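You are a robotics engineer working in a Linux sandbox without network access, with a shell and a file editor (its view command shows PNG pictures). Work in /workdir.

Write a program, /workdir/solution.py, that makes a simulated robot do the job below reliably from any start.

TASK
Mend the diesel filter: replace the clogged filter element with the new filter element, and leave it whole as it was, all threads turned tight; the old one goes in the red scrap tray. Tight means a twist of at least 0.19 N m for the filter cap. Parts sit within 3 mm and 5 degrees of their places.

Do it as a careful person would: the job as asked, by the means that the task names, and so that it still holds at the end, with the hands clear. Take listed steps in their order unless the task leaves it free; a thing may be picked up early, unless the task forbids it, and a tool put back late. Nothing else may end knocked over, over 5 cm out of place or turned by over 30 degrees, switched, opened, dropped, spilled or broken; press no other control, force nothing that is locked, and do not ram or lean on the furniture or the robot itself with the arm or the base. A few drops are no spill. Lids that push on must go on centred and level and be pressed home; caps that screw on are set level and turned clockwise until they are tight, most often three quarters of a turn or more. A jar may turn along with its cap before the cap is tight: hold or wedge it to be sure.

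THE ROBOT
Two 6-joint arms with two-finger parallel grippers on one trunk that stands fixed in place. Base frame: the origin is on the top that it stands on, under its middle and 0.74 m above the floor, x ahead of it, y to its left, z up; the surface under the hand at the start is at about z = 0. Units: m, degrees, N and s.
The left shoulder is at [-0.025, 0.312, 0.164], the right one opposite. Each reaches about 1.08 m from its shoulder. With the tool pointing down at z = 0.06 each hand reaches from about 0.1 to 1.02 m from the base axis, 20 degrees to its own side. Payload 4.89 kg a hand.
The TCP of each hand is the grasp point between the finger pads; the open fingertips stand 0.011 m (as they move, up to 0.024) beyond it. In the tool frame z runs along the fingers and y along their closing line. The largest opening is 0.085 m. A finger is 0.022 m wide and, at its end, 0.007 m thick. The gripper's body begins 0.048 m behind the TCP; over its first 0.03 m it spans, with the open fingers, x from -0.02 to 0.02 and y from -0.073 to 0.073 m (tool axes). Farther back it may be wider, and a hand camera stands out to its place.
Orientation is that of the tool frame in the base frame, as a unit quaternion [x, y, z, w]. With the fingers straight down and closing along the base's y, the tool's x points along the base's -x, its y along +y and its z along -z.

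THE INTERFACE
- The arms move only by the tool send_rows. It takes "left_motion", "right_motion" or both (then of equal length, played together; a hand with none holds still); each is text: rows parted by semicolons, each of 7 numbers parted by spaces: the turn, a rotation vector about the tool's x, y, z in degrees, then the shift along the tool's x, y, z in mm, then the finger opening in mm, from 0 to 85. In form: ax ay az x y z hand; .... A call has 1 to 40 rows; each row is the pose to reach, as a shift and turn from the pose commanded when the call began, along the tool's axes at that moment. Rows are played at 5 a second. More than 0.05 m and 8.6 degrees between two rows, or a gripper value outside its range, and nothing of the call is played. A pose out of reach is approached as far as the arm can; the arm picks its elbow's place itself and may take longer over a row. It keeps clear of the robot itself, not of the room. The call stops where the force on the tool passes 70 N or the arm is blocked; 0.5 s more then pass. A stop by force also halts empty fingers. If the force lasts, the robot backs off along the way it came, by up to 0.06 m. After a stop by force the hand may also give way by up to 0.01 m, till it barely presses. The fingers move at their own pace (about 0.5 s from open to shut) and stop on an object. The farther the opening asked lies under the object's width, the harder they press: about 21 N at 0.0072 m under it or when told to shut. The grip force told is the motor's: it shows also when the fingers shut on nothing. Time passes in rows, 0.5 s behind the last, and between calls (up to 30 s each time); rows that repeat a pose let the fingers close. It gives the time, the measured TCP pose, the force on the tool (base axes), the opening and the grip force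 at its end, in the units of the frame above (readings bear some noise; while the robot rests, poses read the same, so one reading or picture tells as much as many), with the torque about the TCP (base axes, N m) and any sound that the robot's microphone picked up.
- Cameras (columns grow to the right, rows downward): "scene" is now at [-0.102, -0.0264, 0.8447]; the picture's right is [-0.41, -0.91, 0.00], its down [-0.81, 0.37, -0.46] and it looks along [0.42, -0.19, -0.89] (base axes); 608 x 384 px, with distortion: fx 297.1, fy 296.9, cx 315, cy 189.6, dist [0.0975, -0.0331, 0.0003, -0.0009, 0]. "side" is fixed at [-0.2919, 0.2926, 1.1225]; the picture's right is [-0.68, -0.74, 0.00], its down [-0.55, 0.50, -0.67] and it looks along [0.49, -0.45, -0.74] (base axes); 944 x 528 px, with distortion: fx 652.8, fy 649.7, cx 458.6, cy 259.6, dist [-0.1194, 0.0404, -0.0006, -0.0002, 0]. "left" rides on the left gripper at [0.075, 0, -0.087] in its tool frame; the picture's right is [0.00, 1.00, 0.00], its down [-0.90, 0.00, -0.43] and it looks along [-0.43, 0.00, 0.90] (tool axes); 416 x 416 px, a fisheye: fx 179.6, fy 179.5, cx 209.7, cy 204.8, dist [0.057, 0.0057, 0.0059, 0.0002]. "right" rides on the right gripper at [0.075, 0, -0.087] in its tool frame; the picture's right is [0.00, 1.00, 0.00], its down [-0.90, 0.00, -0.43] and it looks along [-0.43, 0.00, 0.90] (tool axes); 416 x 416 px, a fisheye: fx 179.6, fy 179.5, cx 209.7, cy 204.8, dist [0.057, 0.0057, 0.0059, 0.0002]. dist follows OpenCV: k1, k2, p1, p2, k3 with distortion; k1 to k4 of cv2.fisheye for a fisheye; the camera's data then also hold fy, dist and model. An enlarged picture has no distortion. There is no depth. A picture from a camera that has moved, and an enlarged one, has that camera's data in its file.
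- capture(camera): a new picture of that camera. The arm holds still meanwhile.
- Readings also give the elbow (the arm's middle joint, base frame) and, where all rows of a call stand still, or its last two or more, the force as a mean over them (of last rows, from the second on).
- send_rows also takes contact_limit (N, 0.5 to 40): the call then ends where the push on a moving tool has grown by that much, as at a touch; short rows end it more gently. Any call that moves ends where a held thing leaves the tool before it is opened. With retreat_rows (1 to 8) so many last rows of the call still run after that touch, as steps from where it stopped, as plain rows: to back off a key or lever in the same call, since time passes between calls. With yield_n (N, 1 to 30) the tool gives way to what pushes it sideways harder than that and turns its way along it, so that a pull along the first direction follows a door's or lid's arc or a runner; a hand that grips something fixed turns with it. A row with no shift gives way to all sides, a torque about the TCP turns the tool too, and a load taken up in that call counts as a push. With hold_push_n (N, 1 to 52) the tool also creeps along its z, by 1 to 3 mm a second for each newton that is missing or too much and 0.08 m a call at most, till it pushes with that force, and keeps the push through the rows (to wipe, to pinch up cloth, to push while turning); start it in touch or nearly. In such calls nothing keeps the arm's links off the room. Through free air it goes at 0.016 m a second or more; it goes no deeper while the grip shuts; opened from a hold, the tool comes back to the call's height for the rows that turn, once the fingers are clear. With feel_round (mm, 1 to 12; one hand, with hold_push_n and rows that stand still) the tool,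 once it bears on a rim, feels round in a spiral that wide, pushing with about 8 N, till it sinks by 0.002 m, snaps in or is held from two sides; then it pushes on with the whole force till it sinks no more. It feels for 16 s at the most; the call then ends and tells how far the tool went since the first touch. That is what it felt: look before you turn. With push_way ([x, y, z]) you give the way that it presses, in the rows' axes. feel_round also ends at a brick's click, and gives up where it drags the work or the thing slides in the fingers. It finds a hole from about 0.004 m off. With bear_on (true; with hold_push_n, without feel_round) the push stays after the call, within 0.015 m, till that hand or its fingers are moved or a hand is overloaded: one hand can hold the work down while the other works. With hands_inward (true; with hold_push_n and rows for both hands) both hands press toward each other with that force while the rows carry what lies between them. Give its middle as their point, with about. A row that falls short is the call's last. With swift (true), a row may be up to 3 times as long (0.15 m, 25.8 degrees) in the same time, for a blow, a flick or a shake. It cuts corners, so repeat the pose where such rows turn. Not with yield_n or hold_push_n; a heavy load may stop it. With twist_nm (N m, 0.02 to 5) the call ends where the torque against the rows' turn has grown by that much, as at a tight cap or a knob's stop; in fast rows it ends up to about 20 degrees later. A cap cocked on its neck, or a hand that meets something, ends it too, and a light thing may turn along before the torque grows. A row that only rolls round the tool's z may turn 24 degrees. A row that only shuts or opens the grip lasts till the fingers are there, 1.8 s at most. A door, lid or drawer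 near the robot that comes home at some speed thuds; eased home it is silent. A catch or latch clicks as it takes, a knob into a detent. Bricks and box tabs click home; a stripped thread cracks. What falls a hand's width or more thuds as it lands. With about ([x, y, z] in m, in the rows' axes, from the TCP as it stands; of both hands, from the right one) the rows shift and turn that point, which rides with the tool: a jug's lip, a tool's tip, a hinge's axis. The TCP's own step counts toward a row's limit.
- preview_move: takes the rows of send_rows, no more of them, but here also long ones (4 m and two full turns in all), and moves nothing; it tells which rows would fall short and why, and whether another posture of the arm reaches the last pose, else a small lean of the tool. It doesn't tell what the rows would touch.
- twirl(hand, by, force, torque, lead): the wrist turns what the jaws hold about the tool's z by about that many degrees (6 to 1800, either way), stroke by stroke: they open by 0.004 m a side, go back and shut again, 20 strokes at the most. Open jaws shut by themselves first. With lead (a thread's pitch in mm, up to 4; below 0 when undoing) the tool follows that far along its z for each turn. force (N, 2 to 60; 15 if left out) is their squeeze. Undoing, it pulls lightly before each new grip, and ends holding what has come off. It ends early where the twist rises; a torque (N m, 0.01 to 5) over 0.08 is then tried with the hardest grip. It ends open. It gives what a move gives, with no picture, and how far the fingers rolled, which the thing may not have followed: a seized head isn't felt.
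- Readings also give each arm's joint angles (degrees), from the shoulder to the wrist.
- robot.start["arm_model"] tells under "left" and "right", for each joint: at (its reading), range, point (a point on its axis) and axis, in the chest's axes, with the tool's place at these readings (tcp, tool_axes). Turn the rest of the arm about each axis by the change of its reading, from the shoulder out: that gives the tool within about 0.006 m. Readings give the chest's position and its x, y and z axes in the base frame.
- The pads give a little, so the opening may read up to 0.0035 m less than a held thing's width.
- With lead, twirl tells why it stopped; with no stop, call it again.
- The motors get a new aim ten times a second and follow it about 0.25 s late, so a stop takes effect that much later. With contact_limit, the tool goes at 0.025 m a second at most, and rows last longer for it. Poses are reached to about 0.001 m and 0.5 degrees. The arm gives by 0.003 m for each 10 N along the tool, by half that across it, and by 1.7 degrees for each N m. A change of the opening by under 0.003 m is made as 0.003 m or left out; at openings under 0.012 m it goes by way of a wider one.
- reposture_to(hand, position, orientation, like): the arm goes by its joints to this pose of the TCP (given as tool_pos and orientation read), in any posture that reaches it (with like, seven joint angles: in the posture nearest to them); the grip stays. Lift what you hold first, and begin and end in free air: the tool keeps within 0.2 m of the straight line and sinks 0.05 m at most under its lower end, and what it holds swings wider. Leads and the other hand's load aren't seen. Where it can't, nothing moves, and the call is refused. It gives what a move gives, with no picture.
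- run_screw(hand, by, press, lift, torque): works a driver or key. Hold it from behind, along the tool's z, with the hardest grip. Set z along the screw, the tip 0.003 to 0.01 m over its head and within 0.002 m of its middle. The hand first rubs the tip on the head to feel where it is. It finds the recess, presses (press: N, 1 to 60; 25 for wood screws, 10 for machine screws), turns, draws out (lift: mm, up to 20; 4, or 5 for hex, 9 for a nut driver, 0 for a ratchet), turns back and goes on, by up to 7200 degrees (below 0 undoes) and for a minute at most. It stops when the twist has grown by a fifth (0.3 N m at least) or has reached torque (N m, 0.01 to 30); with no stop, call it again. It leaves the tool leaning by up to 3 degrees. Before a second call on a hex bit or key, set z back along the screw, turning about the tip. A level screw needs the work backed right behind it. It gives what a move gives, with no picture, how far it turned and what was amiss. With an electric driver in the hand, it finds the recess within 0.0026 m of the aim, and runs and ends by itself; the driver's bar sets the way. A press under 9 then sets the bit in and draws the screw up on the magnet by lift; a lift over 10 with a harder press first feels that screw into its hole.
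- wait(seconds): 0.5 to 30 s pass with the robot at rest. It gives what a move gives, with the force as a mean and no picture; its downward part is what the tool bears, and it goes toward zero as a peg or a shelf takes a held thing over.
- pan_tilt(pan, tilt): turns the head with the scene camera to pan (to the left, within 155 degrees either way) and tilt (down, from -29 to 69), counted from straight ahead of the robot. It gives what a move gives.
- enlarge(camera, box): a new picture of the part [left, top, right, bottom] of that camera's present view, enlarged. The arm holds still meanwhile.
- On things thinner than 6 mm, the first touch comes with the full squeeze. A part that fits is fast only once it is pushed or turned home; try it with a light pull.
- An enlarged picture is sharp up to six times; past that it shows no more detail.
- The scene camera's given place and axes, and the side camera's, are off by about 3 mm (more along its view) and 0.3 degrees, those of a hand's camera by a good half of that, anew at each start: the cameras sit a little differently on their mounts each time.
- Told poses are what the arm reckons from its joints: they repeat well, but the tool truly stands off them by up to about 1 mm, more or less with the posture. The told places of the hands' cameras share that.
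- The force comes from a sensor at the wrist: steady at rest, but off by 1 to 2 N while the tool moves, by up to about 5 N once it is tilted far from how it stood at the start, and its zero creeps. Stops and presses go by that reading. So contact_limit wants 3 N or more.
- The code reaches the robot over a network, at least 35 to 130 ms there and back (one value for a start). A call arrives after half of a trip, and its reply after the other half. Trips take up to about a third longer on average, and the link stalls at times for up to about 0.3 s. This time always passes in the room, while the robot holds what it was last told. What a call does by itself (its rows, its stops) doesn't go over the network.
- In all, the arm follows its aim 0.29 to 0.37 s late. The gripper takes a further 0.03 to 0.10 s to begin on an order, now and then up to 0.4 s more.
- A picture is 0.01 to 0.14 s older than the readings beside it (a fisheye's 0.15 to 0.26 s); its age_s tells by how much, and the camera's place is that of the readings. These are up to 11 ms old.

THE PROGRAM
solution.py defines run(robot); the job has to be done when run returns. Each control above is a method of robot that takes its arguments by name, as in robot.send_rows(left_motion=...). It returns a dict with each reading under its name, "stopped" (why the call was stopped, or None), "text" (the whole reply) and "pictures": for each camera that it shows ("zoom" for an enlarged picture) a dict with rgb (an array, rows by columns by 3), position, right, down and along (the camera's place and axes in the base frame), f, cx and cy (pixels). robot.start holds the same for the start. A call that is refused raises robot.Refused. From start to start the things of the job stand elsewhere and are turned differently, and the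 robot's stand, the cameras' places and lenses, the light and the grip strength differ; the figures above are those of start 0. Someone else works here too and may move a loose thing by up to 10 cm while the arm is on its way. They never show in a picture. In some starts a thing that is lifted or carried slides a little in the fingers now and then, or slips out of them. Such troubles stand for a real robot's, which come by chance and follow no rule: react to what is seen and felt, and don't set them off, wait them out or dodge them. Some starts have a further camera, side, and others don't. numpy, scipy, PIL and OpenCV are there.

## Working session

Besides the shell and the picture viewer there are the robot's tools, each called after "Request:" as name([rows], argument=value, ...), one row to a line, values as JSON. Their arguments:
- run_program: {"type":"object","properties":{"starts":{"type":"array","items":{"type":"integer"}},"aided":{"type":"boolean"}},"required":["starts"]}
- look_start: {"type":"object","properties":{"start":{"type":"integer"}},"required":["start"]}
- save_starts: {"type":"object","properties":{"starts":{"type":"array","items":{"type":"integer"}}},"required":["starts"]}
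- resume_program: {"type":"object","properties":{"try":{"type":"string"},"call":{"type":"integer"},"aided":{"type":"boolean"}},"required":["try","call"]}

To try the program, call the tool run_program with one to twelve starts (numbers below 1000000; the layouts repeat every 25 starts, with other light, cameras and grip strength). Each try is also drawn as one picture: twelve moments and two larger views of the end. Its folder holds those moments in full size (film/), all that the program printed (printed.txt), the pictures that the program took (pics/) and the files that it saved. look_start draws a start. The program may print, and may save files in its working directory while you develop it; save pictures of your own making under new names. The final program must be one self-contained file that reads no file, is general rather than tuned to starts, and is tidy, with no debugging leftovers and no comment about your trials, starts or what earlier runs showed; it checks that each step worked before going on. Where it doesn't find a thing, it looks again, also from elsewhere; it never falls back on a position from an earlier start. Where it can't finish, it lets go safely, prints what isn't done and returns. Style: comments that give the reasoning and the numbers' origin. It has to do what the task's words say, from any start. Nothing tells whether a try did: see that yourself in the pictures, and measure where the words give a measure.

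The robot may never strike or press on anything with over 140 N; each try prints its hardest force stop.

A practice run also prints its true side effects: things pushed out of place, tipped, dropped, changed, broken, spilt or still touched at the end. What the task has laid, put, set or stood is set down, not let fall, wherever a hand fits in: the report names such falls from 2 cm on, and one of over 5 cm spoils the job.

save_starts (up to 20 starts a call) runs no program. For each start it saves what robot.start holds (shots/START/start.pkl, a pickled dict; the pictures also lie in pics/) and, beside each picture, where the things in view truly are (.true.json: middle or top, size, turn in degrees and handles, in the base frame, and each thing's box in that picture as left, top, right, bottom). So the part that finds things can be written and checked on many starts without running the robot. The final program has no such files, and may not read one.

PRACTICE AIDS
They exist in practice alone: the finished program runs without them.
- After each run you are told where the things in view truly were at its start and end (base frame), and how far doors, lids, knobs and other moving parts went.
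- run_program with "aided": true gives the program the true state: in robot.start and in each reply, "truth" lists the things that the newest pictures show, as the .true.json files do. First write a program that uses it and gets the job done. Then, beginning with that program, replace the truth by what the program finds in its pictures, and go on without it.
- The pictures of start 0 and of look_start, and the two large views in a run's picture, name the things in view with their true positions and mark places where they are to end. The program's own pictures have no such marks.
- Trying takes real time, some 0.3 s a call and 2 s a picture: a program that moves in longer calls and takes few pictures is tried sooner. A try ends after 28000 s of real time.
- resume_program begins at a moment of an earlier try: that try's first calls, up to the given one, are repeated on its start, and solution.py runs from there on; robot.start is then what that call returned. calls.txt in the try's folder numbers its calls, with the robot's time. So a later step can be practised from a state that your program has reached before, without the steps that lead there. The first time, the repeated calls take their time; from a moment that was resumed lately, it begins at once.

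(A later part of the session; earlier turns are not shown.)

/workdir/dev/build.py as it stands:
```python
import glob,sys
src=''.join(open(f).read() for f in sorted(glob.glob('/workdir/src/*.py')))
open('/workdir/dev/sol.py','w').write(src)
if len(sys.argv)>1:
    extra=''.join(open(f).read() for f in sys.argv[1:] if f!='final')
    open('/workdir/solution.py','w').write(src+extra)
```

View /workdir/view/a.png

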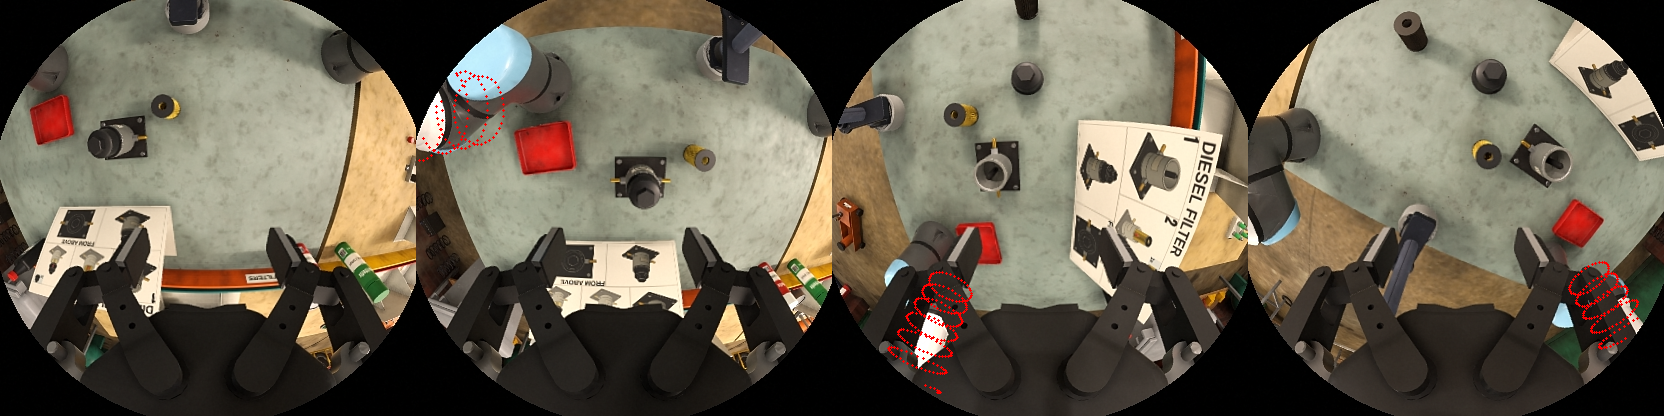

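Request:
run_program(starts=[84,60,61,62,63,64,65,66,67,68,69,80], aided=true)

```text
start 84: the program ran to its end; ended at 290 s after 142 calls; force stops 0; side effects: none; picture: runs/034_start84/film.png
truly, at the start (base frame, m): new filter element middle [0.243, -0.046, 0.043], turned 33.0 degrees; filter cap middle [0.31, -0.18, 0.111], turned -90.0 degrees; red scrap tray top [0.225, -0.421, 0.004], turned -86.0 degrees; leaflet middle [0.608, -0.273, 0.133], turned -89.0 degrees; sealed diesel additive bottle middle [0.7, -0.68, 0.11], turned -70.0 degrees; scrap tray middle [0.225, -0.421, 0.013], turned -86.0 degrees
truly, at the end (base frame, m): new filter element middle [0.31, -0.181, 0.073], turned 30.0 degrees; filter cap middle [0.31, -0.18, 0.111], turned 36.0 degrees; clogged filter element middle [0.246, -0.405, 0.047], turned -103.0 degrees; red scrap tray top [0.225, -0.421, 0.004], turned -86.0 degrees
The cap is home, tightened with 0.33 N m.
The filter is mended.

start 60: the program ran to its end; ended at 295 s after 150 calls; force stops 0; side effects: none; picture: runs/034_start60/film.png
truly, at the start (base frame, m): new filter element middle [0.381, 0.193, 0.043], turned 125.0 degrees; filter cap middle [0.31, -0.08, 0.111], turned -90.0 degrees; red scrap tray top [0.347, -0.271, 0.004], turned -124.0 degrees; sealed diesel additive bottle middle [0.7, -0.58, 0.11], turned -70.0 degrees; silicone can middle [0.88, -0.45, 0.108], turned 69.0 degrees; leaflet middle [0.624, -0.068, 0.133], turned -97.0 degrees; brake cleaner can middle [0.69, 0.47, 0.108], turned -112.0 degrees; scrap tray middle [0.347, -0.271, 0.013], turned -124.0 degrees
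truly, at the end (base frame, m): new filter element middle [0.31, -0.081, 0.073], turned 121.0 degrees; filter cap middle [0.31, -0.08, 0.111], turned 34.0 degrees; clogged filter element middle [0.349, -0.275, 0.047], turned -98.0 degrees; red scrap tray top [0.347, -0.271, 0.004], turned -124.0 degrees; leaflet middle [0.624, -0.068, 0.133], turned -97.0 degrees
The cap is home, tightened with 0.34 N m.
The filter is mended.

start 61: the program ran to its end; ended at 293 s after 146 calls; force stops 0; side effects: none; picture: runs/034_start61/film.png
truly, at the start (base frame, m): new filter element middle [0.421, -0.157, 0.043], turned -161.0 degrees; filter cap middle [0.31, -0.18, 0.111], turned -90.0 degrees; red scrap tray top [0.314, -0.381, 0.004], turned -73.0 degrees; scrap tray middle [0.314, -0.381, 0.013], turned -73.0 degrees; sealed diesel additive bottle middle [0.7, -0.68, 0.11], turned -70.0 degrees; leaflet middle [0.602, -0.243, 0.133], turned -98.0 degrees
truly, at the end (base frame, m): new filter element middle [0.309, -0.181, 0.073], turned -160.0 degrees; filter cap middle [0.31, -0.18, 0.111], turned 36.0 degrees; clogged filter element middle [0.315, -0.384, 0.047], turned -97.0 degrees; red scrap tray top [0.314, -0.381, 0.004], turned -73.0 degrees
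The cap is home, tightened with 0.33 N m.
The filter is mended.

start 62: the program ran to its end; ended at 277 s after 135 calls; force stops 0; side effects: none; picture: runs/034_start62/film.png
truly, at the start (base frame, m): new filter element middle [0.193, -0.1, 0.043], turned 65.0 degrees; filter cap middle [0.31, -0.08, 0.111], turned -90.0 degrees; red scrap tray top [0.187, -0.244, 0.004], turned -93.0 degrees; leaflet middle [0.635, -0.13, 0.133], turned -89.0 degrees; sealed diesel additive bottle middle [0.7, -0.58, 0.11], turned -70.0 degrees; scrap tray middle [0.187, -0.244, 0.013], turned -93.0 degrees
truly, at the end (base frame, m): new filter element middle [0.309, -0.081, 0.073], turned 61.0 degrees; filter cap middle [0.31, -0.08, 0.111], turned 48.0 degrees; clogged filter element middle [0.19, -0.25, 0.047], turned -108.0 degrees; red scrap tray top [0.187, -0.244, 0.004], turned -93.0 degrees; leaflet middle [0.635, -0.13, 0.133], turned -89.0 degrees
The cap is home, tightened with 0.33 N m.
The filter is mended.

start 63: the program ran to its end; ended at 331 s after 161 calls; force stops 0; side effects: none; picture: runs/034_start63/film.png
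truly, at the start (base frame, m): new filter element middle [0.125, -0.093, 0.043], turned -161.0 degrees; filter cap middle [0.31, -0.08, 0.111], turned -90.0 degrees; red scrap tray top [0.4, -0.31, 0.004], turned -100.0 degrees; leaflet middle [0.638, -0.172, 0.133], turned -94.0 degrees; scrap tray middle [0.4, -0.31, 0.013], turned -100.0 degrees; sealed diesel additive bottle middle [0.7, -0.58, 0.11], turned -70.0 degrees
truly, at the end (base frame, m): new filter element middle [0.309, -0.08, 0.073], turned -169.0 degrees; filter cap middle [0.31, -0.08, 0.111], turned 37.0 degrees; clogged filter element middle [0.4, -0.313, 0.047], turned -97.0 degrees; red scrap tray top [0.4, -0.31, 0.004], turned -100.0 degrees
Trying again: the clogged element is not in the fingers.
Trying again: the new element is not in the fingers.
The cap is home, tightened with 0.34 N m.
The filter is mended.

start 64: the program ran to its end; ended at 280 s after 136 calls; force stops 0; side effects: none; picture: runs/034_start64/film.png
truly, at the start (base frame, m): new filter element middle [0.298, -0.009, 0.043], turned 109.0 degrees; filter cap middle [0.31, -0.18, 0.111], turned -90.0 degrees; red scrap tray top [0.168, -0.27, 0.004], turned -65.0 degrees; leaflet middle [0.526, -0.269, 0.133], turned -99.0 degrees
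truly, at the end (base frame, m): new filter element middle [0.31, -0.181, 0.073], turned 109.0 degrees; filter cap middle [0.31, -0.18, 0.111], turned 37.0 degrees; clogged filter element middle [0.189, -0.265, 0.047], turned -103.0 degrees; red scrap tray top [0.168, -0.27, 0.004], turned -65.0 degrees
The cap is home, tightened with 0.33 N m.
The filter is mended.

start 65: the program ran to its end; ended at 293 s after 142 calls; force stops 0; side effects: none; picture: runs/034_start65/film.png
truly, at the start (base frame, m): new filter element middle [0.207, 0.155, 0.043], turned -126.0 degrees; filter cap middle [0.31, -0.08, 0.111], turned -90.0 degrees; red scrap tray top [0.403, -0.272, 0.004], turned -56.0 degrees; sealed diesel additive bottle middle [0.7, -0.58, 0.11], turned -70.0 degrees; silicone can middle [0.88, -0.45, 0.108], turned 69.0 degrees; scrap tray middle [0.403, -0.272, 0.013], turned -56.0 degrees; leaflet middle [0.647, -0.125, 0.133], turned -93.0 degrees; brake cleaner can middle [0.69, 0.47, 0.108], turned -112.0 degrees
truly, at the end (base frame, m): new filter element middle [0.309, -0.08, 0.073], turned -133.0 degrees; filter cap middle [0.31, -0.08, 0.111], turned 38.0 degrees; clogged filter element middle [0.404, -0.278, 0.047], turned -95.0 degrees; red scrap tray top [0.403, -0.272, 0.004], turned -56.0 degrees; leaflet middle [0.647, -0.125, 0.133], turned -93.0 degrees
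The cap is home, tightened with 0.33 N m.
The filter is mended.

start 66: the program ran to its end; ended at 286 s after 138 calls; force stops 0; side effects: none; picture: runs/034_start66/film.png
truly, at the start (base frame, m): new filter element middle [0.205, -0.148, 0.043], turned 150.0 degrees; filter cap middle [0.31, -0.18, 0.111], turned -90.0 degrees; red scrap tray top [0.286, -0.436, 0.004], turned -64.0 degrees; sealed diesel additive bottle middle [0.7, -0.68, 0.11], turned -70.0 degrees; leaflet middle [0.493, -0.302, 0.133], turned -92.0 degrees; silicone can middle [0.88, -0.55, 0.108], turned 69.0 degrees
truly, at the end (base frame, m): new filter element middle [0.31, -0.18, 0.073], turned 148.0 degrees; filter cap middle [0.31, -0.18, 0.111], turned 38.0 degrees; clogged filter element middle [0.285, -0.441, 0.047], turned -101.0 degrees; red scrap tray top [0.286, -0.436, 0.004], turned -64.0 degrees
The cap is home, tightened with 0.33 N m.
The filter is mended.

start 67: the program ran to its end; ended at 281 s after 145 calls; force stops 0; side effects: none; picture: runs/034_start67/film.png
truly, at the start (base frame, m): new filter element middle [0.255, -0.087, 0.043], turned -43.0 degrees; filter cap middle [0.31, -0.18, 0.111], turned -90.0 degrees; red scrap tray top [0.278, -0.403, 0.004], turned -126.0 degrees; sealed diesel additive bottle middle [0.7, -0.68, 0.11], turned -70.0 degrees; leaflet middle [0.599, -0.313, 0.133], turned -72.0 degrees; scrap tray middle [0.278, -0.403, 0.013], turned -126.0 degrees
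truly, at the end (base frame, m): new filter element middle [0.31, -0.18, 0.073], turned -43.0 degrees; filter cap middle [0.31, -0.18, 0.111], turned 41.0 degrees; clogged filter element middle [0.281, -0.407, 0.047], turned -100.0 degrees; red scrap tray top [0.278, -0.403, 0.004], turned -126.0 degrees
The cap is home, tightened with 0.33 N m.
The filter is mended.

start 68: the program ran to its end; ended at 289 s after 147 calls; force stops 0; side effects: none; picture: runs/034_start68/film.png
truly, at the start (base frame, m): new filter element middle [0.072, -0.184, 0.043], turned 148.0 degrees; filter cap middle [0.21, -0.18, 0.111], turned -90.0 degrees; red scrap tray top [0.232, -0.375, 0.004], turned -113.0 degrees; sealed diesel additive bottle middle [0.6, -0.68, 0.11], turned -70.0 degrees; silicone can middle [0.78, -0.55, 0.108], turned 69.0 degrees; leaflet middle [0.537, -0.264, 0.133], turned -87.0 degrees; scrap tray middle [0.232, -0.375, 0.013], turned -113.0 degrees
truly, at the end (base frame, m): new filter element middle [0.21, -0.181, 0.073], turned 151.0 degrees; filter cap middle [0.21, -0.18, 0.111], turned 33.0 degrees; clogged filter element middle [0.243, -0.383, 0.047], turned -90.0 degrees; red scrap tray top [0.232, -0.375, 0.004], turned -113.0 degrees
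The cap is home, tightened with 0.33 N m.
The filter is mended.

start 69: the program ran to its end; ended at 291 s after 141 calls; force stops 0; side effects: none; picture: runs/034_start69/film.png
truly, at the start (base frame, m): new filter element middle [0.142, -0.037, 0.043], turned -135.0 degrees; filter cap middle [0.31, -0.08, 0.111], turned -90.0 degrees; red scrap tray top [0.387, -0.295, 0.004], turned -58.0 degrees; scrap tray middle [0.387, -0.295, 0.013], turned -58.0 degrees; leaflet middle [0.639, 0.016, 0.133], turned -90.0 degrees; sealed diesel additive bottle middle [0.7, -0.58, 0.11], turned -70.0 degrees
truly, at the end (base frame, m): new filter element middle [0.309, -0.081, 0.073], turned -132.0 degrees; filter cap middle [0.31, -0.08, 0.111], turned 44.0 degrees; clogged filter element middle [0.389, -0.299, 0.047], turned -96.0 degrees; red scrap tray top [0.387, -0.295, 0.004], turned -58.0 degrees; leaflet middle [0.639, 0.016, 0.133], turned -90.0 degrees
The cap is home, tightened with 0.33 N m.
The filter is mended.

start 80: the program ran to its end; ended at 309 s after 144 calls; force stops 0; side effects: none; picture: runs/034_start80/film.png
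truly, at the start (base frame, m): new filter element middle [0.089, -0.033, 0.043], turned -173.0 degrees; filter cap middle [0.31, -0.08, 0.111], turned -90.0 degrees; red scrap tray top [0.209, -0.284, 0.004], turned -82.0 degrees; leaflet middle [0.598, -0.06, 0.133], turned -100.0 degrees; sealed diesel additive bottle middle [0.7, -0.58, 0.11], turned -70.0 degrees; scrap tray middle [0.209, -0.284, 0.013], turned -82.0 degrees
truly, at the end (base frame, m): new filter element middle [0.311, -0.08, 0.073], turned -174.0 degrees; filter cap middle [0.31, -0.08, 0.111], turned 38.0 degrees; clogged filter element middle [0.209, -0.287, 0.047], turned -108.0 degrees; red scrap tray top [0.209, -0.284, 0.004], turned -82.0 degrees; leaflet middle [0.598, -0.06, 0.133], turned -100.0 degrees
The cap is home, tightened with 0.34 N m.
The filter is mended.
```

```bash
cd /workdir && python3 dev/build.py final && wc -l solution.py && awk 'length>120' solution.py | wc -l && grep -n -i -E "truth|harness|open\(|imwrite|inject|pickle|start [0-9]|trial|earlier run" solution.py; sed -n 1,330p solution.py
```

```text
1252 solution.py
0
import itertools
from collections import namedtuple
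from contextlib import suppress
from dataclasses import dataclass, replace
from functools import cached_property, partial

import cv2
import numpy as np
from scipy.spatial.transform import Rotation
from scipy.stats import qmc

# ---------------------------------------------------------------------------------------------
# Geometry. Lengths in m, angles in degrees, in the base frame unless said otherwise.
# ---------------------------------------------------------------------------------------------

X, Y, Z = np.eye(3)


def unit(v):
    return v / np.maximum(np.linalg.norm(v, axis=-1, keepdims=True), 1e-12)


def turn(axis, degrees):
    return Rotation.from_rotvec(np.multiply.outer(degrees, axis), degrees=True).as_matrix()


def bearing(v):
    return np.degrees(np.arctan2(v[1], v[0]))


def wrap(degrees):
    return (degrees + 180) % 360 - 180


def at(point, z):
    return np.array([point[0], point[1], z])


def apart(a, b):
    """Distance as seen from above."""
    return np.hypot(a[0] - b[0], a[1] - b[1])


class Pose(namedtuple("Pose", "p R")):
    """A frame's origin and axes; with a leading dimension on both, a stack of frames."""

    def __matmul__(self, inner):
        return Pose(self.p + self.R @ inner.p, self.R @ inner.R)

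    def inverse(self):
        return Pose(-self.p @ self.R, self.R.T)

    def outward(self, points):
        return points @ np.swapaxes(self.R, -1, -2) + self.p[..., None, :]

    def inward(self, points):
        return (points - self.p[..., None, :]) @ self.R

    def shifted(self, by):
        return Pose(self.p + by, self.R)

    def pick(self, index):
        return Pose(self.p[index], self.R[index])

    def tilt(self):
        return np.degrees(np.arccos(np.clip(self.R[2, 2], -1, 1)))


def upright(point, yaw=0.0):
    return Pose(np.array(point, float), turn(Z, yaw))


BENCH, BLACK, YELLOW, RED, PAPER, OTHER = range(6)


class Solid(namedtuple("Solid", "round low high colour")):
    """A box, or the cylinder along z that fits in it."""

    def shifted(self, by):
        return self._replace(low=self.low + by, high=self.high + by)

    def entry(self, origin, rays):
        """How far along each ray the solid begins; infinite where the ray misses it."""
        half = (self.high - self.low) / 2
        origin = origin - self.low - half
        near, far = 0.0, np.inf
        for k in [2] if self.round else [0, 1, 2]:
            slope = np.where(rays[..., k] == 0, 1e-9, rays[..., k])
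            middle, span = -origin[..., k] / slope, half[k] / np.abs(slope)
            near, far = np.maximum(near, middle - span), np.minimum(far, middle + span)
        if self.round:
            ox, oy, rx, ry = origin[..., 0], origin[..., 1], rays[..., 0], rays[..., 1]
            square = rx * rx + ry * ry + 1e-12
            middle = -(ox * rx + oy * ry) / square
            span = middle ** 2 - (ox * ox + oy * oy - half[0] ** 2) / square
            span = np.sqrt(np.maximum(span, 0))
            near, far = np.maximum(near, middle - span), np.minimum(far, middle + span)
        return np.where(near < far, near, np.inf)

    def distance(self, points):
        """Distance from the surface, negative inside."""
        half = (self.high - self.low) / 2
        off = np.abs(points - self.low - half)
        if self.round:
            off, half = np.stack([np.hypot(off[..., 0], off[..., 1]), off[..., 2]], -1), half[1:]
        out = off - half
        return np.linalg.norm(np.maximum(out, 0), axis=-1) + np.minimum(out.max(-1), 0)


def drum(radius, z0, z1, colour):
    return Solid(True, np.array([-radius, -radius, z0]), np.array([radius, radius, z1]), colour)


def block(xs, ys, zs, colour):
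    return Solid(False, *np.sort([xs, ys, zs]).T, colour)


def cast(solids, origin, rays):
    """Depth and colour of what each ray meets first."""
    depth = np.full(rays.shape[:-1], np.inf)
    colour = np.full(rays.shape[:-1], BENCH)
    for solid in solids:
        entry = solid.entry(origin, rays)
        colour[entry < depth] = solid.colour
        depth = np.minimum(depth, entry)
    return depth, colour


class Rim(namedtuple("Rim", "radius height corners", defaults=[0])):
    """A sharp edge round the z axis: a circle, or a regular polygon with so many corners."""

    def points(self, angles):
        radius = np.full(len(angles), self.radius)
        if self.corners:
            half = np.pi / self.corners
            radius *= np.cos(half) / np.cos(np.radians(angles) % (2 * half) - half)
        return turn(Z, angles) @ X * radius[:, None] + Z * self.height


# ---------------------------------------------------------------------------------------------
# The things, each in a frame at the middle of its foot. Their sizes are measured in enlarged
# pictures; the two gripped diameters are also what the fingers read.
# ---------------------------------------------------------------------------------------------

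RIM_Z = 0.085                           # the housing's mouth, where the loose cap rests
STANDPIPE_Z = 0.101                     # tip of the pipe that the element slides over
CAP_SEAT_Z = 0.077                      # foot of the cap when screwed home
ELEMENT_SEAT_Z = 0.030                  # foot of an element in the housing
PITCH = 0.0025                          # the cap's thread: 8 mm in a good three turns
TRAY_FLOOR_Z = 0.004
TRAY_INSIDE = np.array([0.07, 0.055])   # half sizes


@dataclass(eq=False)
class Thing:
    name: str
    solids: list
    found_at: float = 1.0     # colour fit that shadows and look-alikes stay under
    yaws: range = ()          # the turns from which a search for it starts
    tilts: tuple = (0,)       # of its z axis, for each way in which it can rest
    pose: Pose = None         # where it was last seen

    def __post_init__(self):
        low, high = np.min([s.low for s in self.solids], 0), np.max([s.high for s in self.solids], 0)
        self.middle, self.size = (low + high) / 2, high - low
        self.radius = np.linalg.norm(np.sort(self.size)[1:]) / 2

    def centre(self, pose=None):
        pose = pose or self.pose
        return pose.p + pose.R @ self.middle

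    def rests(self, tilt):
        return [Pose(np.zeros(3), turn(Z, yaw) @ turn(Y, tilt)) for yaw in self.yaws]

    def cast(self, pose, origin, rays):
        return cast(self.solids, pose.inward(origin[None]), rays @ pose.R)

    def distance(self, points):
        local = self.pose.inward(points)
        return np.min([solid.distance(local) for solid in self.solids], 0)


@dataclass(eq=False)
class Part(Thing):
    """A round thing that the hand carries."""
    rims: list = ()
    sharp_at: float = 1.0     # edge fit that other round things stay under
    grip_width: float = 0.0
    grip_height: float = 0.0  # of the TCP over its foot
    housing_z: tuple = ()     # lowest and highest place of its foot on the housing
    reversible: bool = False  # both ends are alike
    fell: bool = False        # to where it is, instead of being set down

    @cached_property
    def hull(self):
        return np.concatenate([Rim(solid.high[0], end[2]).points(np.arange(0, 360, 20))
                               for solid in self.solids for end in (solid.low, solid.high)])

    def place(self, pose=None):
        """The point under its centre that is level with its lowest point."""
        pose = pose or self.pose
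        return at(self.centre(pose), pose.outward(self.hull)[:, 2].min())

    def rests(self, tilt):
        poses = [pose.shifted(-self.place(pose)) for pose in super().rests(tilt)]
        return poses if tilt % 180 else poses[:1]

    def spin(self, pose):
        """The turn about its axis that a fit has to cover, if one can be seen."""
        return [pose.R[:, 2] * np.pi / rim.corners for rim in self.rims if rim.corners]


def make_element(name, pleats, found_at):
    """The fingers don't fit into the housing beside it and reach 21 mm beyond the TCP, so it is
    held 4 mm under its top: that leaves 5 mm over the housing's mouth when it is seated."""
    r, h, disc, bore = 0.025, 0.085, 0.003, 0.009
    solids = [drum(r, 0, disc, BLACK), drum(r, disc, h - disc, pleats), drum(r, h - disc, h, BLACK)]
    rims = [Rim(r, 0.001), Rim(r, h - disc), Rim(r - 0.0003, h), Rim(bore, h)]   # the discs are bevelled
    return Part(name, solids, found_at, range(0, 180, 30), tilts=(0, 90),
                rims=rims, sharp_at=0.71, grip_width=2 * r, grip_height=h - 0.004,
                housing_z=(ELEMENT_SEAT_Z, ELEMENT_SEAT_Z), reversible=True)


def make_cap():
    """It is held by its round dome, which suits any angle, with the fingertips over the flange.
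    Fallen, it rests on flange and dome, on dome and nut, or on the nut alone."""
    flange, dome, nut = Rim(0.0366, 0.008), Rim(0.031, 0.045), Rim(0.0176, 0.067, corners=6)
    solids = [drum(flange.radius, flange.height, 0.012, BLACK), drum(dome.radius, 0, dome.height, BLACK),
              drum(nut.radius, dome.height, nut.height, BLACK)]
    mouth, seal = Rim(0.0275, 0), [Rim(0.0312, 0.005), Rim(0.0312, 0.0078)]
    return Part("filter cap", solids, 0.62, range(0, 360, 60), tilts=(0, 102, 125, 180),
                rims=[flange, dome, nut, mouth, *seal], sharp_at=0.65, grip_width=2 * dome.radius,
                grip_height=0.038, housing_z=(CAP_SEAT_Z, RIM_Z))


def make_housing():
    plate = block((-0.055, 0.055), (-0.065, 0.065), (0, 0.008), BLACK)
    pipes = block((-0.005, 0.005), (-0.073, 0.073), (0.023, 0.033), OTHER)
    bowl, standpipe = drum(0.038, 0.008, RIM_Z, OTHER), drum(0.007, RIM_Z, STANDPIPE_Z, OTHER)
    return Thing("filter housing", [plate, pipes, bowl, standpipe], 0.68, range(0, 180, 45))


def make_tray():
    (x, y), wall, height = TRAY_INSIDE, 0.004, 0.025
    solids = [block((-x, x), (-y, y), (0, TRAY_FLOOR_Z), RED)]
    for side in (-1, 1):
        solids.append(block((side * x, side * (x + wall)), (-y, y), (0, height), RED))
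        solids.append(block((-x, x), (side * y, side * (y + wall)), (0, height), RED))
    return Thing("scrap tray", solids, 0.55, range(0, 180, 45))


def make_leaflet():
    """An A3 card that leans back by 28 degrees; only an obstacle."""
    card = block((0, 0.004), (-0.21, 0.21), (0, 0.297), PAPER)
    return Thing("leaflet", [card], 0.38, range(-45, 46, 15), tilts=(28,))


def make_clutter():
    """Room to keep out of: cans and bottles stand at the bench's far corners, more lies behind it."""
    corners = [block((0.55, 1), ys, (0, 0.23), OTHER) for ys in ((0.33, 1), (-0.53, -1))]
    return Thing("clutter", [*corners, block((0.77, 1), (-1, 1), (0, 0.27), OTHER)], pose=upright([0, 0, 0]))


def make_trunk(left_base, right_base):
    """The robot's own parts near the work: the camera mast with its foot, the arms' bases, and the
    right upper arm, which stands 0.134 m beside its base once that arm is swung aside."""
    mast = [drum(0.048, 0, 0.08, OTHER), block((-0.1, 0.063), (-0.03, 0.03), (0.08, 0.11), OTHER),
            block((-0.15, 0.02), (-0.025, 0.025), (0.11, 0.8), OTHER)]
    bases = [drum(0.08, 0, 0.24, OTHER).shifted(at(base, 0)) for base in (left_base, right_base)]
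    upper_arm = drum(0.075, 0.1, 0.65, OTHER).shifted(at(right_base, 0) + turn(Z, -66) @ X * 0.134)
    return Thing("robot", [*mast, *bases, upper_arm], pose=upright([0, 0, 0]))


def make_gripper(pose, width):
    """What the gripper hides from its own camera, in the tool frame."""
    solids = [block((-0.02, 0.02), (-0.075, 0.075), (-0.13, -0.052), OTHER)]
    tip = 0.024 - 0.012 * (width / 0.085) ** 3   # the fingers reach farther as they shut
    for side in (-1, 1):
        inner = side * (width / 2 - 0.001)
        solids.append(block((-0.012, 0.012), (inner, inner + side * 0.015), (tip - 0.045, tip), OTHER))
        solids.append(block((-0.02, 0.02), (inner, side * 0.075), (-0.05, tip - 0.038), OTHER))
    return Thing("gripper", solids, pose=pose)


# ---------------------------------------------------------------------------------------------
# Seeing. A guess at a thing's pose is judged by drawing it into the picture: by colours in the
# wide picture, which finds it, and by edges in an enlarged one, which measures it.
# ---------------------------------------------------------------------------------------------

FISHEYE_FIELD = 1.1                       # rad from its axis; beyond is the black border
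BENCH_TOP = (0.0, -0.6), (0.66, 0.42)     # corners of what is grey-green top wherever the robot stands
WHOLE_TOP = (-0.03, -0.6), (0.74, 0.53)   # and of all that a part can roll to

Found = namedtuple("Found", "score pose")


def ramp(value, zero, one):
    return np.clip((value - zero) / (one - zero), 0, 1)


def best_of(found):
    return max(found, key=lambda one: one.score)


def sample(image, pixels):
    """The image's values at a table of pixels; zero outside it."""
    parts = np.array_split(pixels.astype(np.float32), 1 + len(pixels) // 30000)   # OpenCV's limit
    return np.concatenate([cv2.remap(image, part, None, cv2.INTER_LINEAR) for part in parts])


def on_bench(points, corners=BENCH_TOP):
    low, high = corners
    return np.all((points[..., :2] >= low) & (points[..., :2] <= high), -1)


def bench_grid(step, corners=BENCH_TOP):
    xs, ys = (np.arange(low, high, step) for low, high in zip(*corners))
    return np.array(list(itertools.product(xs, ys, [0.0])))


class View:
    """One picture with its camera; things are the others that may show in it."""

    def __init__(self, picture, shift, things):
        self.picture, self.things = picture, things
        self.origin = np.array(picture["position"]) + shift
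        self.axes = np.stack([picture[axis] for axis in ("right", "down", "along")], 1)
        self.rgb = picture["rgb"].astype(np.float32)

    def pixels(self, rays):
```

```bash
cd /workdir && sed -n 330,760p solution.py
```

```text
    def pixels(self, rays):
        """Column and row for directions from the camera; far outside for those out of its field."""
        camera = self.picture
        local = rays @ self.axes
        off = np.hypot(local[..., :1], local[..., 1:2]) + 1e-12
        angle = np.arctan2(off, local[..., 2:])
        if camera.get("model") == "fisheye":
            radius = angle * np.polyval([*camera["dist"][::-1], 1], angle ** 2)
        else:
            radius = np.tan(angle)
        radius = np.where(angle < FISHEYE_FIELD, radius, 10)
        focal = camera["f"], camera.get("fy", camera["f"])
        return local[..., :2] * (radius / off) * focal + (camera["cx"], camera["cy"])

    def backdrop(self, rays, without=None):
        """Depth and colour that the known things give along the rays."""
        depth, colour = cast([], self.origin, rays)
        directions = unit(rays)
        for thing in self.things:
            if thing.pose is None or thing is without:
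                continue
            way = thing.centre() - self.origin
            near = (directions @ way) ** 2 > way @ way - 1.5 * thing.radius ** 2
            its_depth, its_colour = thing.cast(thing.pose, self.origin, rays[near])
            colour[near] = np.where(its_depth < depth[near], its_colour, colour[near])
            depth[near] = np.minimum(depth[near], its_depth)
        return depth, colour

    @cached_property
    def colours(self):
        """How well each pixel fits each colour, from 0 to 1.

        Exposure and colour cast vary, so all is told against the bench in the same picture. In
        logarithms, the bench keeps its red/green within 0.03, black and white things have 0.09
        more of it even where they glare, the tray 1.6; new pleats have 1.0 more of green/blue.
        """
        logs = np.log(cv2.GaussianBlur(self.rgb, (0, 0), 0.7) + 8)
        tones = np.dstack([logs.mean(2), -np.diff(logs)])
        rays = bench_grid(0.02)[None] - self.origin
        seen = sample(tones, self.pixels(rays))
        bench_tone = np.median(seen[seen.any(-1) & (self.backdrop(rays)[1] == BENCH)], 0)
        light, redder, yellower = np.moveaxis(tones - bench_tone, -1, 0)
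        red, yellow = ramp(redder, 0.4, 0.8), ramp(yellower, 0.3, 0.6)
        plain = (1 - red) * (1 - yellow)
        burnt_out = ramp(self.rgb[..., 1], 235, 248)
        bench = plain * ramp(redder, 0.065, 0.035) * ramp(light, -0.85, -0.55) * (1 - burnt_out)
        black = (plain - bench) * ramp(light, 0.3, -0.3)
        paper = (plain - bench) * ramp(light, -1.5, 0) * ramp(yellower, 0.12, 0.06)
        return np.dstack([bench, black, yellow * (1 - red), red * (1 - yellow), paper, np.ones_like(paper)])


def colour_fit(views, thing, count, poses):
    """From 0 to 1 for each pose: all the thing's colours show, and they end at its outline.

    A fan of count rays covers the thing and a margin round it. Its parts are multiplied, so
    neither a large dark patch nor a picture printed on the white leaflet passes for it.
    """
    k = np.arange(count) + 0.5
    fan = 1.2 * thing.radius * np.sqrt(k / count) * np.exp(2.39996j * k)   # golden angle: even spread
    own = sorted({solid.colour for solid in thing.solids} - {OTHER})
    fits, counts = np.zeros((2, len(own) + 1, len(poses.p)))
    for view in views:
        way = thing.centre(poses) - view.origin
        across = unit(np.cross(way, view.axes[:, 1]))
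        rays = (way[:, None] + across[:, None] * fan.real[:, None]
                + unit(np.cross(way, across))[:, None] * fan.imag[:, None])
        depth, colour = thing.cast(poses, view.origin, rays)
        back_depth, back_colour = view.backdrop(rays, thing)
        shows = depth < back_depth
        seen = sample(view.colours, view.pixels(rays))
        fit = np.take_along_axis(seen, np.where(shows, colour, back_colour)[..., None], -1)[..., 0]
        # Only the bench and the tray are backgrounds against which a colour proves anything.
        telling = np.isin(back_colour, (BENCH, RED)) & (seen[..., OTHER] > 0.99)
        parts = np.array([shows & (colour == c) for c in own] + [~shows]) & telling
        fits += (parts * fit).sum(-1)
        counts += parts.sum(-1)
    few = 0.01 * count   # a part that hardly shows counts neither for nor against
    in_view = ramp(np.minimum(counts[:-1].sum(0), counts[-1]), 0, 0.15 * count)
    return ((fits + few) / (counts + few)).prod(0) * in_view


def freedoms(shifts, turns=()):
    """Ways in which a pose may vary, one a row: a shift, then a rotation vector in rad."""
    return np.array([[*shift, 0, 0, 0] for shift in shifts] + [[0, 0, 0, *vector] for vector in turns])


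def varied(thing, pose, moves):
    """A stack of poses, one for each move; turns are about the thing's centre."""
    R = Rotation.from_rotvec(moves[:, 3:]).as_matrix() @ pose.R
    return Pose(thing.centre(pose) + moves[:, :3] - R @ thing.middle, R)


def climb(score, thing, pose, free, halvings):
    """Pattern search from a pose, with steps that are halved so often. Gives (score, pose)."""
    moves = np.array(list(itertools.product((0, -1, 1), repeat=len(free)))) @ free
    for size in 0.5 ** np.arange(halvings + 1):
        for _ in range(10):
            poses = varied(thing, pose, moves * size)
            scores = score(poses)
            pose = poses.pick(np.argmax(scores))
            if np.argmax(scores) == 0:
                break
    return Found(scores.max(), pose)


def search(views, thing, rests, spots):
    """The best fit of a thing that rests in one of these ways near one of these spots."""
    poses = Pose(np.concatenate([spots + rest.p for rest in rests]),
                 np.repeat([rest.R for rest in rests], len(spots), 0))
    for count, keep in ((30, 600), (200, 4)):   # a sparse fan weeds out the bare bench quickly
        poses = poses.pick(np.argsort(-colour_fit(views, thing, count, poses))[:keep])
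    free = freedoms([X * thing.radius, Y * thing.radius], [Z] if len(rests) > 1 else []) / 8
    score = partial(colour_fit, views, thing, 900)
    return best_of(climb(score, thing, poses.pick(k), free, 3) for k in range(len(poses.p)))


class Rims:
    """The stretches of a thing's rims that the camera sees near a pose, and the picture's edges."""

    def __init__(self, view, thing, pose, blur):
        self.view, self.thing = view, thing
        angles = np.arange(blur, 360, 2 * blur)
        points, beside = (np.concatenate([rim.points(angles + ahead) for rim in thing.rims]) for ahead in (0, 0.1))
        rays = pose.outward(points) - view.origin
        # The points lie at depth 1 along their rays; whatever comes earlier hides them.
        shows = np.minimum(thing.cast(pose, view.origin, rays)[0], view.backdrop(rays, thing)[0]) > 0.995
        self.points, self.beside = points[shows], beside[shows]
        smooth, level = (cv2.GaussianBlur(view.rgb + 30, (0, 0), sigma) for sigma in (blur, 4 * blur))
        self.slopes = [slope * blur / level for slope in np.gradient(smooth, axis=(1, 0))]

    def drawn(self, poses):
        """Pixels of the points, and the rims' normals there."""
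        pixels, beside = (self.view.pixels(poses.outward(points) - self.view.origin)
                          for points in (self.points, self.beside))
        return pixels, unit(beside - pixels)[..., ::-1] * (1, -1)

    def score(self, poses):
        """From 0 to 1. It levels off above a step of about 8 % in brightness, so that many edges
        in the right direction count for more than a few strong ones."""
        pixels, normals = self.drawn(poses)
        across, down = (sample(slope, pixels) for slope in self.slopes)
        along_normal = np.linalg.norm(across * normals[..., :1] + down * normals[..., 1:], axis=-1)
        return (along_normal / (np.sqrt((across ** 2 + down ** 2).sum(-1)) + 0.03)).mean(-1)

    def settle(self, pose, free, step):
        """Climbs with the freedoms remixed so that each moves the rims by about step pixels:
        a shift along the line of sight hardly shows, and would stall the search."""
        pixels, normals = self.drawn(pose)
        moved = ((self.drawn(varied(self.thing, pose, free / 100))[0] - pixels) * normals).sum(-1) * 100
        squares, mixes = np.linalg.eigh(moved @ moved.T / len(pixels))
        return climb(self.score, self.thing, pose, step * (mixes / np.sqrt(squares + 4)).T @ free, 2)


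def edge_fit(view, part, guess, shifts, turns=()):
    """Lays a part's rims on the picture's edges, within plus or minus these shifts and turns."""
    pose, free = guess, freedoms(shifts, [*turns, *part.spin(guess)])
    poses = varied(part, pose, (2 * qmc.Halton(len(free), scramble=False).random(5000) - 1) @ free)
    for blur, step in ((3.5, 3.0), (1.4, 0.8)):   # pixels: first wide and rough, then fine
        rims = Rims(view, part, pose, blur)
        if len(rims.points) < 15:
            return Found(0.0, pose)
        found = [rims.settle(poses.pick(k), free, step) for k in np.argsort(-rims.score(poses))[:6]]
        poses, pose = Pose(*map(np.array, zip(*(one.pose for one in found)))), best_of(found).pose
    strayed = np.linalg.norm(part.centre(pose) - part.centre(guess)) > 1.5 * np.linalg.norm(shifts)
    return Found(0.0, guess) if strayed else best_of(found)


# ---------------------------------------------------------------------------------------------
# Moving. The fingers always close along a level line, so a stance of five numbers tells a tool
# pose: x, y, z, the yaw (0: camera toward the robot; not wrapped, as the last joint has stops)
# and the lean about the closing line (above 0: the camera on the upper side).
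# ---------------------------------------------------------------------------------------------

OPEN = 0.085
ROW_LIMITS = 8.5, 0.049            # turn and shift of the longest row that the robot plays
ROW_TURN, ROW_SHIFT = 7.5, 0.035   # of an ordinary row
ROLL = 150                         # used of the last joint's 175 degrees either way
ARM_REACH = 0.808                  # upper arm and forearm, 0.817 m, just short of straight
WRIST_RADII = (0.05, 0.05, 0.05)

# Balls (x, y, z, radius in the tool frame) that cover the open fingers, the body and the camera.
HAND_BALLS = np.array(
    [(0, side * y, z, radius) for side in (-1, 1)
     for y, z, radius in ((0.044, 0.003, 0.012), (0.048, -0.02, 0.014), (0.053, -0.05, 0.022))]
    + [(0, 0, z, 0.047) for z in (-0.1, -0.14, -0.18)] + [(0.08, 0, -0.103, 0.028), (-0.045, 0, -0.12, 0.028)])


class Unfinished(Exception):
    """The job cannot go on."""


class NoRoom(Unfinished):
    """The hand cannot get to a place."""


class Mishap(Exception):
    """A move went wrong in a way that a new look and a new try can mend."""


def stance(point, yaw, lean=0.0):
    return np.array([*point, yaw, lean], float)


def tool_pose(stances):
    return Pose(stances[..., :3], turn(Z, stances[..., 3]) @ turn(Y, 180 + stances[..., 4]))


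def raised(stances, z):
    """The same stances, at that height at least."""
    return np.maximum(stances, [-np.inf, -np.inf, z, -np.inf, -np.inf])


def lowered(stances, by):
    return stances - [0, 0, by, 0, 0]


def steps(corners, shift):
    """Stances along straight lines through the corners, the first one left out."""
    lines = []
    for start, end in zip(corners, corners[1:]):
        way = end - start
        count = int(np.ceil(max(np.linalg.norm(way[:3]) / shift, np.linalg.norm(way[3:]) / ROW_TURN)))
        lines.append(np.linspace(start, end, count + 1)[1:])
    return np.concatenate(lines + [corners[-1][None]])


class Hand:
    def __init__(self, robot, side):
        self.robot, self.side, self.reading = robot, side, robot.start
        self.opening = OPEN
        model = robot.start["arm_model"][side]
        self.base = np.add(robot.start["chest position"], model["point"][0])
        self.sense = model["axis"][0][2]   # the two arms count their joints opposite ways

    def read(self, name):
        return np.array(self.reading[f"{self.side}_{name}"])

    @property
    def pose(self):
        return Pose(self.read("tool_pos"), Rotation.from_quat(self.read("orientation")).as_matrix())

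    @property
    def stance(self):
        (p, R), joints = self.pose, self.read("joint angles")
        about = self.sense * (joints[0] - joints[-1])
        return stance(p, about + wrap(bearing(R[:, 1]) - 90 - about), np.degrees(np.arcsin(R[2, 0])))

    def is_at(self, goal):
        return np.all(np.abs(self.stance - goal) < (0.005, 0.005, 0.005, 3, 3))

    def wrist(self, stances):
        """The places of the three wrist joints, and the bearing of the arm's upright plane.

        From the arm model: the first lies 0.242 m behind the TCP and 0.134 m beside that plane,
        the second 0.1 m farther, square to the tool, the third across in the plane itself.
        """
        along = tool_pose(stances).R[..., 2]
        first = stances[..., :3] - 0.242 * along
        x, y, _ = np.moveaxis(first - self.base, -1, 0)
        plane = np.degrees(np.arctan2(y, x) + np.arcsin(np.minimum(0.134 / np.hypot(x, y), 1)))
        across = turn(Z, plane) @ Y
        second = first + 0.1 * unit(np.cross(across, along))
        return np.stack([first, second, second + 0.134 * across], -2), plane

    def middle_yaw(self, point):
        """The yaw at which the last joint is in the middle of its range."""
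        return self.wrist(stance(point, 0))[1]

    def reaches(self, stances):
        joints, plane = self.wrist(stances)
        stretch = np.linalg.norm(joints[..., 2, :] - self.base, axis=-1)
        return (stretch > 0.2) & (stretch < ARM_REACH) & (np.abs(stances[..., 3] - plane) < ROLL + 15)

    def send(self, moves, **stops):
        """Plays rows of a turn (degrees) and a shift (m). True if the call was stopped."""
        rows = [[*move[:3], *np.multiply(move[3:], 1000), self.opening * 1000] for move in moves]
        text = "; ".join(" ".join(f"{number:.3f}" for number in row) for row in rows)
        self.reading = self.robot.send_rows(**{f"{self.side}_motion": text}, **stops)
        return self.reading["stopped"] is not None

    def go(self, *corners, shift=ROW_SHIFT, **stops):
        """Goes straight through the stances. True if it was stopped or fell behind on the way."""
        path = steps([self.stance, *corners], shift)
        for part in np.array_split(path, -(-len(path) // 23)):   # 23 rows stay under half a turn
            here, there = self.pose, tool_pose(part)
            turns = Rotation.from_matrix(here.R.T @ there.R).as_rotvec(degrees=True)
            shifts = here.inward(there.p)
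            behind = np.any(np.linalg.norm([turns[0], shifts[0]], axis=1) > ROW_LIMITS)
            if behind or self.send(np.hstack([turns, shifts]), **stops):
                return True
        return False

    def feel(self, goal, newtons, **how):
        """Goes slowly (0.02 m/s) toward a stance. True if it touched something."""
        return self.go(goal, shift=0.004, contact_limit=newtons, **how)

    def grip(self, opening):
        self.opening = min(opening, OPEN)
        self.send(np.zeros((3, 6)))

    def screw(self, degrees, per_row, pitch=PITCH, **stops):
        """Rolls about the tool's axis, clockwise from above, and follows the cap's thread."""
        angles = np.linspace(0, degrees, max(int(np.ceil(abs(degrees) / per_row)), 1) + 1)[1:]
        return self.send([[0, 0, angle, 0, 0, pitch * angle / 360] for angle in angles], **stops)


# ---------------------------------------------------------------------------------------------
# Finding, taking and putting things with the left hand and its camera.
# ---------------------------------------------------------------------------------------------

TRIES = 6
HIGH_Z = 0.38      # TCP well over the leaflet (0.265 m), the tallest thing about
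SLIDE = 0.028      # the fingers cover no more of a part, so it cannot slide farther and stay held
CARRY_Z = 0.115 + SLIDE   # foot of a carried part: over the top of a seated element
ROOM = 0.02        # wanted between the hand and other things
STRAIGHT = 10      # leaning more than this, a fingertip would meet the housing's mouth
STANDING = 20      # tilted less than this, any of the parts tips onto its foot
LEANS = (-45, -30, -8, 0, 8, 30, 45, 60)   # any farther, and camera or wrist come too near the bench

# From any two neighbours among these the camera sees most of the bench, and from different sides.
STATIONS = [stance((0.36, 0.05, HIGH_Z), 0), stance((0.25, -0.22, 0.36), 0), stance((0.42, -0.15, 0.36), -90),
            stance((0.2, 0.0, 0.33), -150), stance((0.42, 0.15, 0.36), 45)]


def resting_searches(part):
    """Edge searches for all ways in which a part can rest, as its outline hardly tells them apart."""
    return [(rest.shifted(part.place()), [0.012 * X, 0.012 * Y], [0.5 * Z] if tilt % 180 else [])
            for tilt in part.tilts for rest in part.rests(tilt)]


def propped_searches(part, steeply):
    """Edge searches for a part that has one side on something else, or leans against it."""
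    leaning = [rest.shifted(part.place()) for tilt in (-30, 30, -60, 60) if steeply for rest in part.rests(tilt)]
    return [(pose.shifted(0.008 * Z), 0.012 * np.eye(3), 0.35 * pose.R.T[:2]) for pose in (part.pose, *leaning)]


def between_pads(tool, pose):
    """A gripped part's pose in the tool frame: the flat pads centre its axis between them."""
    p, R = tool.inverse() @ pose
    squaring = Rotation.align_vectors(R[:, 2] * (1, 0, 1), R[:, 2])[0]
    return Pose(p * (1, 0, 1), squaring.as_matrix() @ R)


def upright_lean(in_hand):
    """The lean of the tool at which a part that is held in this way is upright."""
    x, _, z = in_hand.R[:, 2]
    return np.degrees(np.arctan2(x, -z))


def setting(part, in_hand):
    """The lean at which to set a part down, and its tilt then. If the hand cannot turn it far
    enough to stand, it is laid down for a better grip."""
    upright_at = upright_lean(in_hand)
    wanted = wrap(upright_at + np.outer(part.tilts, (-1, 1)).ravel())
    leans = np.clip(wanted, min(LEANS), max(LEANS))
    lean = leans[np.argmin(np.maximum(np.abs(leans - wanted), STANDING))]
    return lean, abs(wrap(lean - upright_at))


class Worker:
    def __init__(self, robot):
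        self.robot, self.hand, self.other_hand = robot, Hand(robot, "left"), Hand(robot, "right")
        self.housing, self.cap, self.tray, self.leaflet = make_housing(), make_cap(), make_tray(), make_leaflet()
        self.old = make_element("clogged element", BLACK, found_at=0.62)
        self.new = make_element("new element", YELLOW, found_at=0.38)
        self.things = [self.housing, self.cap, self.old, self.new, self.tray, self.leaflet, make_clutter(),
                       make_trunk(self.hand.base, self.other_hand.base)]
        self.first_view, self.first_pose = View(robot.start["pictures"]["left"], 0, []), self.hand.pose
        self.camera_shift = np.zeros(3)   # true less told place of the camera, in the tool frame
        self.stations = itertools.cycle(STATIONS)
        self.overview = []                # the latest pictures from the stations
        self.barred = []                  # stances that the arm turned out not to reach
        self.held = self.in_hand = None   # the part in the fingers, and its pose in the tool frame

    # ----- looking

    def view(self, picture):
        gripper = make_gripper(self.hand.pose, self.hand.read("gripper_width"))
        return View(picture, self.hand.pose.R @ self.camera_shift, [*self.things, gripper])

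    def look(self):
        return self.view(self.robot.capture(camera="left")["pictures"]["left"])

    def look_closely(self, point, radius=0.062):
        ray = (self.first_pose @ self.hand.pose.inverse()).outward(point[None])[0] - self.first_view.origin
        middle = self.first_view.pixels(ray)
        half = radius * self.first_view.picture["f"] / np.linalg.norm(ray)
        box = [int(edge) for edge in (*(middle - half), *(middle + half))]
        return self.view(self.robot.enlarge(camera="left", box=box)["pictures"]["zoom"])

    def in_tray(self, points):
        return np.all(np.abs(self.tray.pose.inward(points)[..., :2]) < TRAY_INSIDE, -1)

    def in_housing(self, part):
        return apart(part.pose.p, self.housing.pose.p) < 0.02

    def find(self, views, thing, within=np.inf):
        """Looks for a thing in wide pictures, within that distance of where it was."""
        rolls = isinstance(thing, Part)
        spots = bench_grid(thing.radius / 4, WHOLE_TOP if rolls else BENCH_TOP)
        if thing.pose:
            spots = spots[apart(spots.T, thing.centre()) < within]
        if rolls and self.tray.pose:
            spots[self.in_tray(spots), 2] = TRAY_FLOOR_Z
        found = best_of(search(views, thing, thing.rests(tilt), spots) for tilt in thing.tilts)
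        if found.score >= thing.found_at and on_bench(thing.centre(found.pose), WHOLE_TOP):
            thing.pose = found.pose
            return True
        return False

    def survey(self, *things):
        """Looks over the whole bench, from one station after another, till the things are found."""
        missing, views = things, []
        for _ in range(len(STATIONS) + 1):
            self.travel(next(self.stations))
            views.append(self.look())
            if len(views) > 1:
                self.overview = views[-2:]
                missing = [thing for thing in missing if not self.find(self.overview, thing)]
                if missing in ([], [self.leaflet]):
                    return
        raise Unfinished("not found: " + ", ".join(thing.name for thing in missing))

    def measure(self, part, searches):
        """Measures a part's pose in an enlarged picture; False if it isn't there. Each search is a
        guess with its ranges, the likeliest first, so a later one has to fit clearly better."""
        view, best = self.look_closely(part.centre(searches[0][0])), Found(0.0, None)
        for ranges in searches:
            found = edge_fit(view, part, *ranges)
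            sunk = part.place(found.pose)[2] < -0.005
            if found.score > max(best.score + 0.03, part.sharp_at) and not sunk:
```

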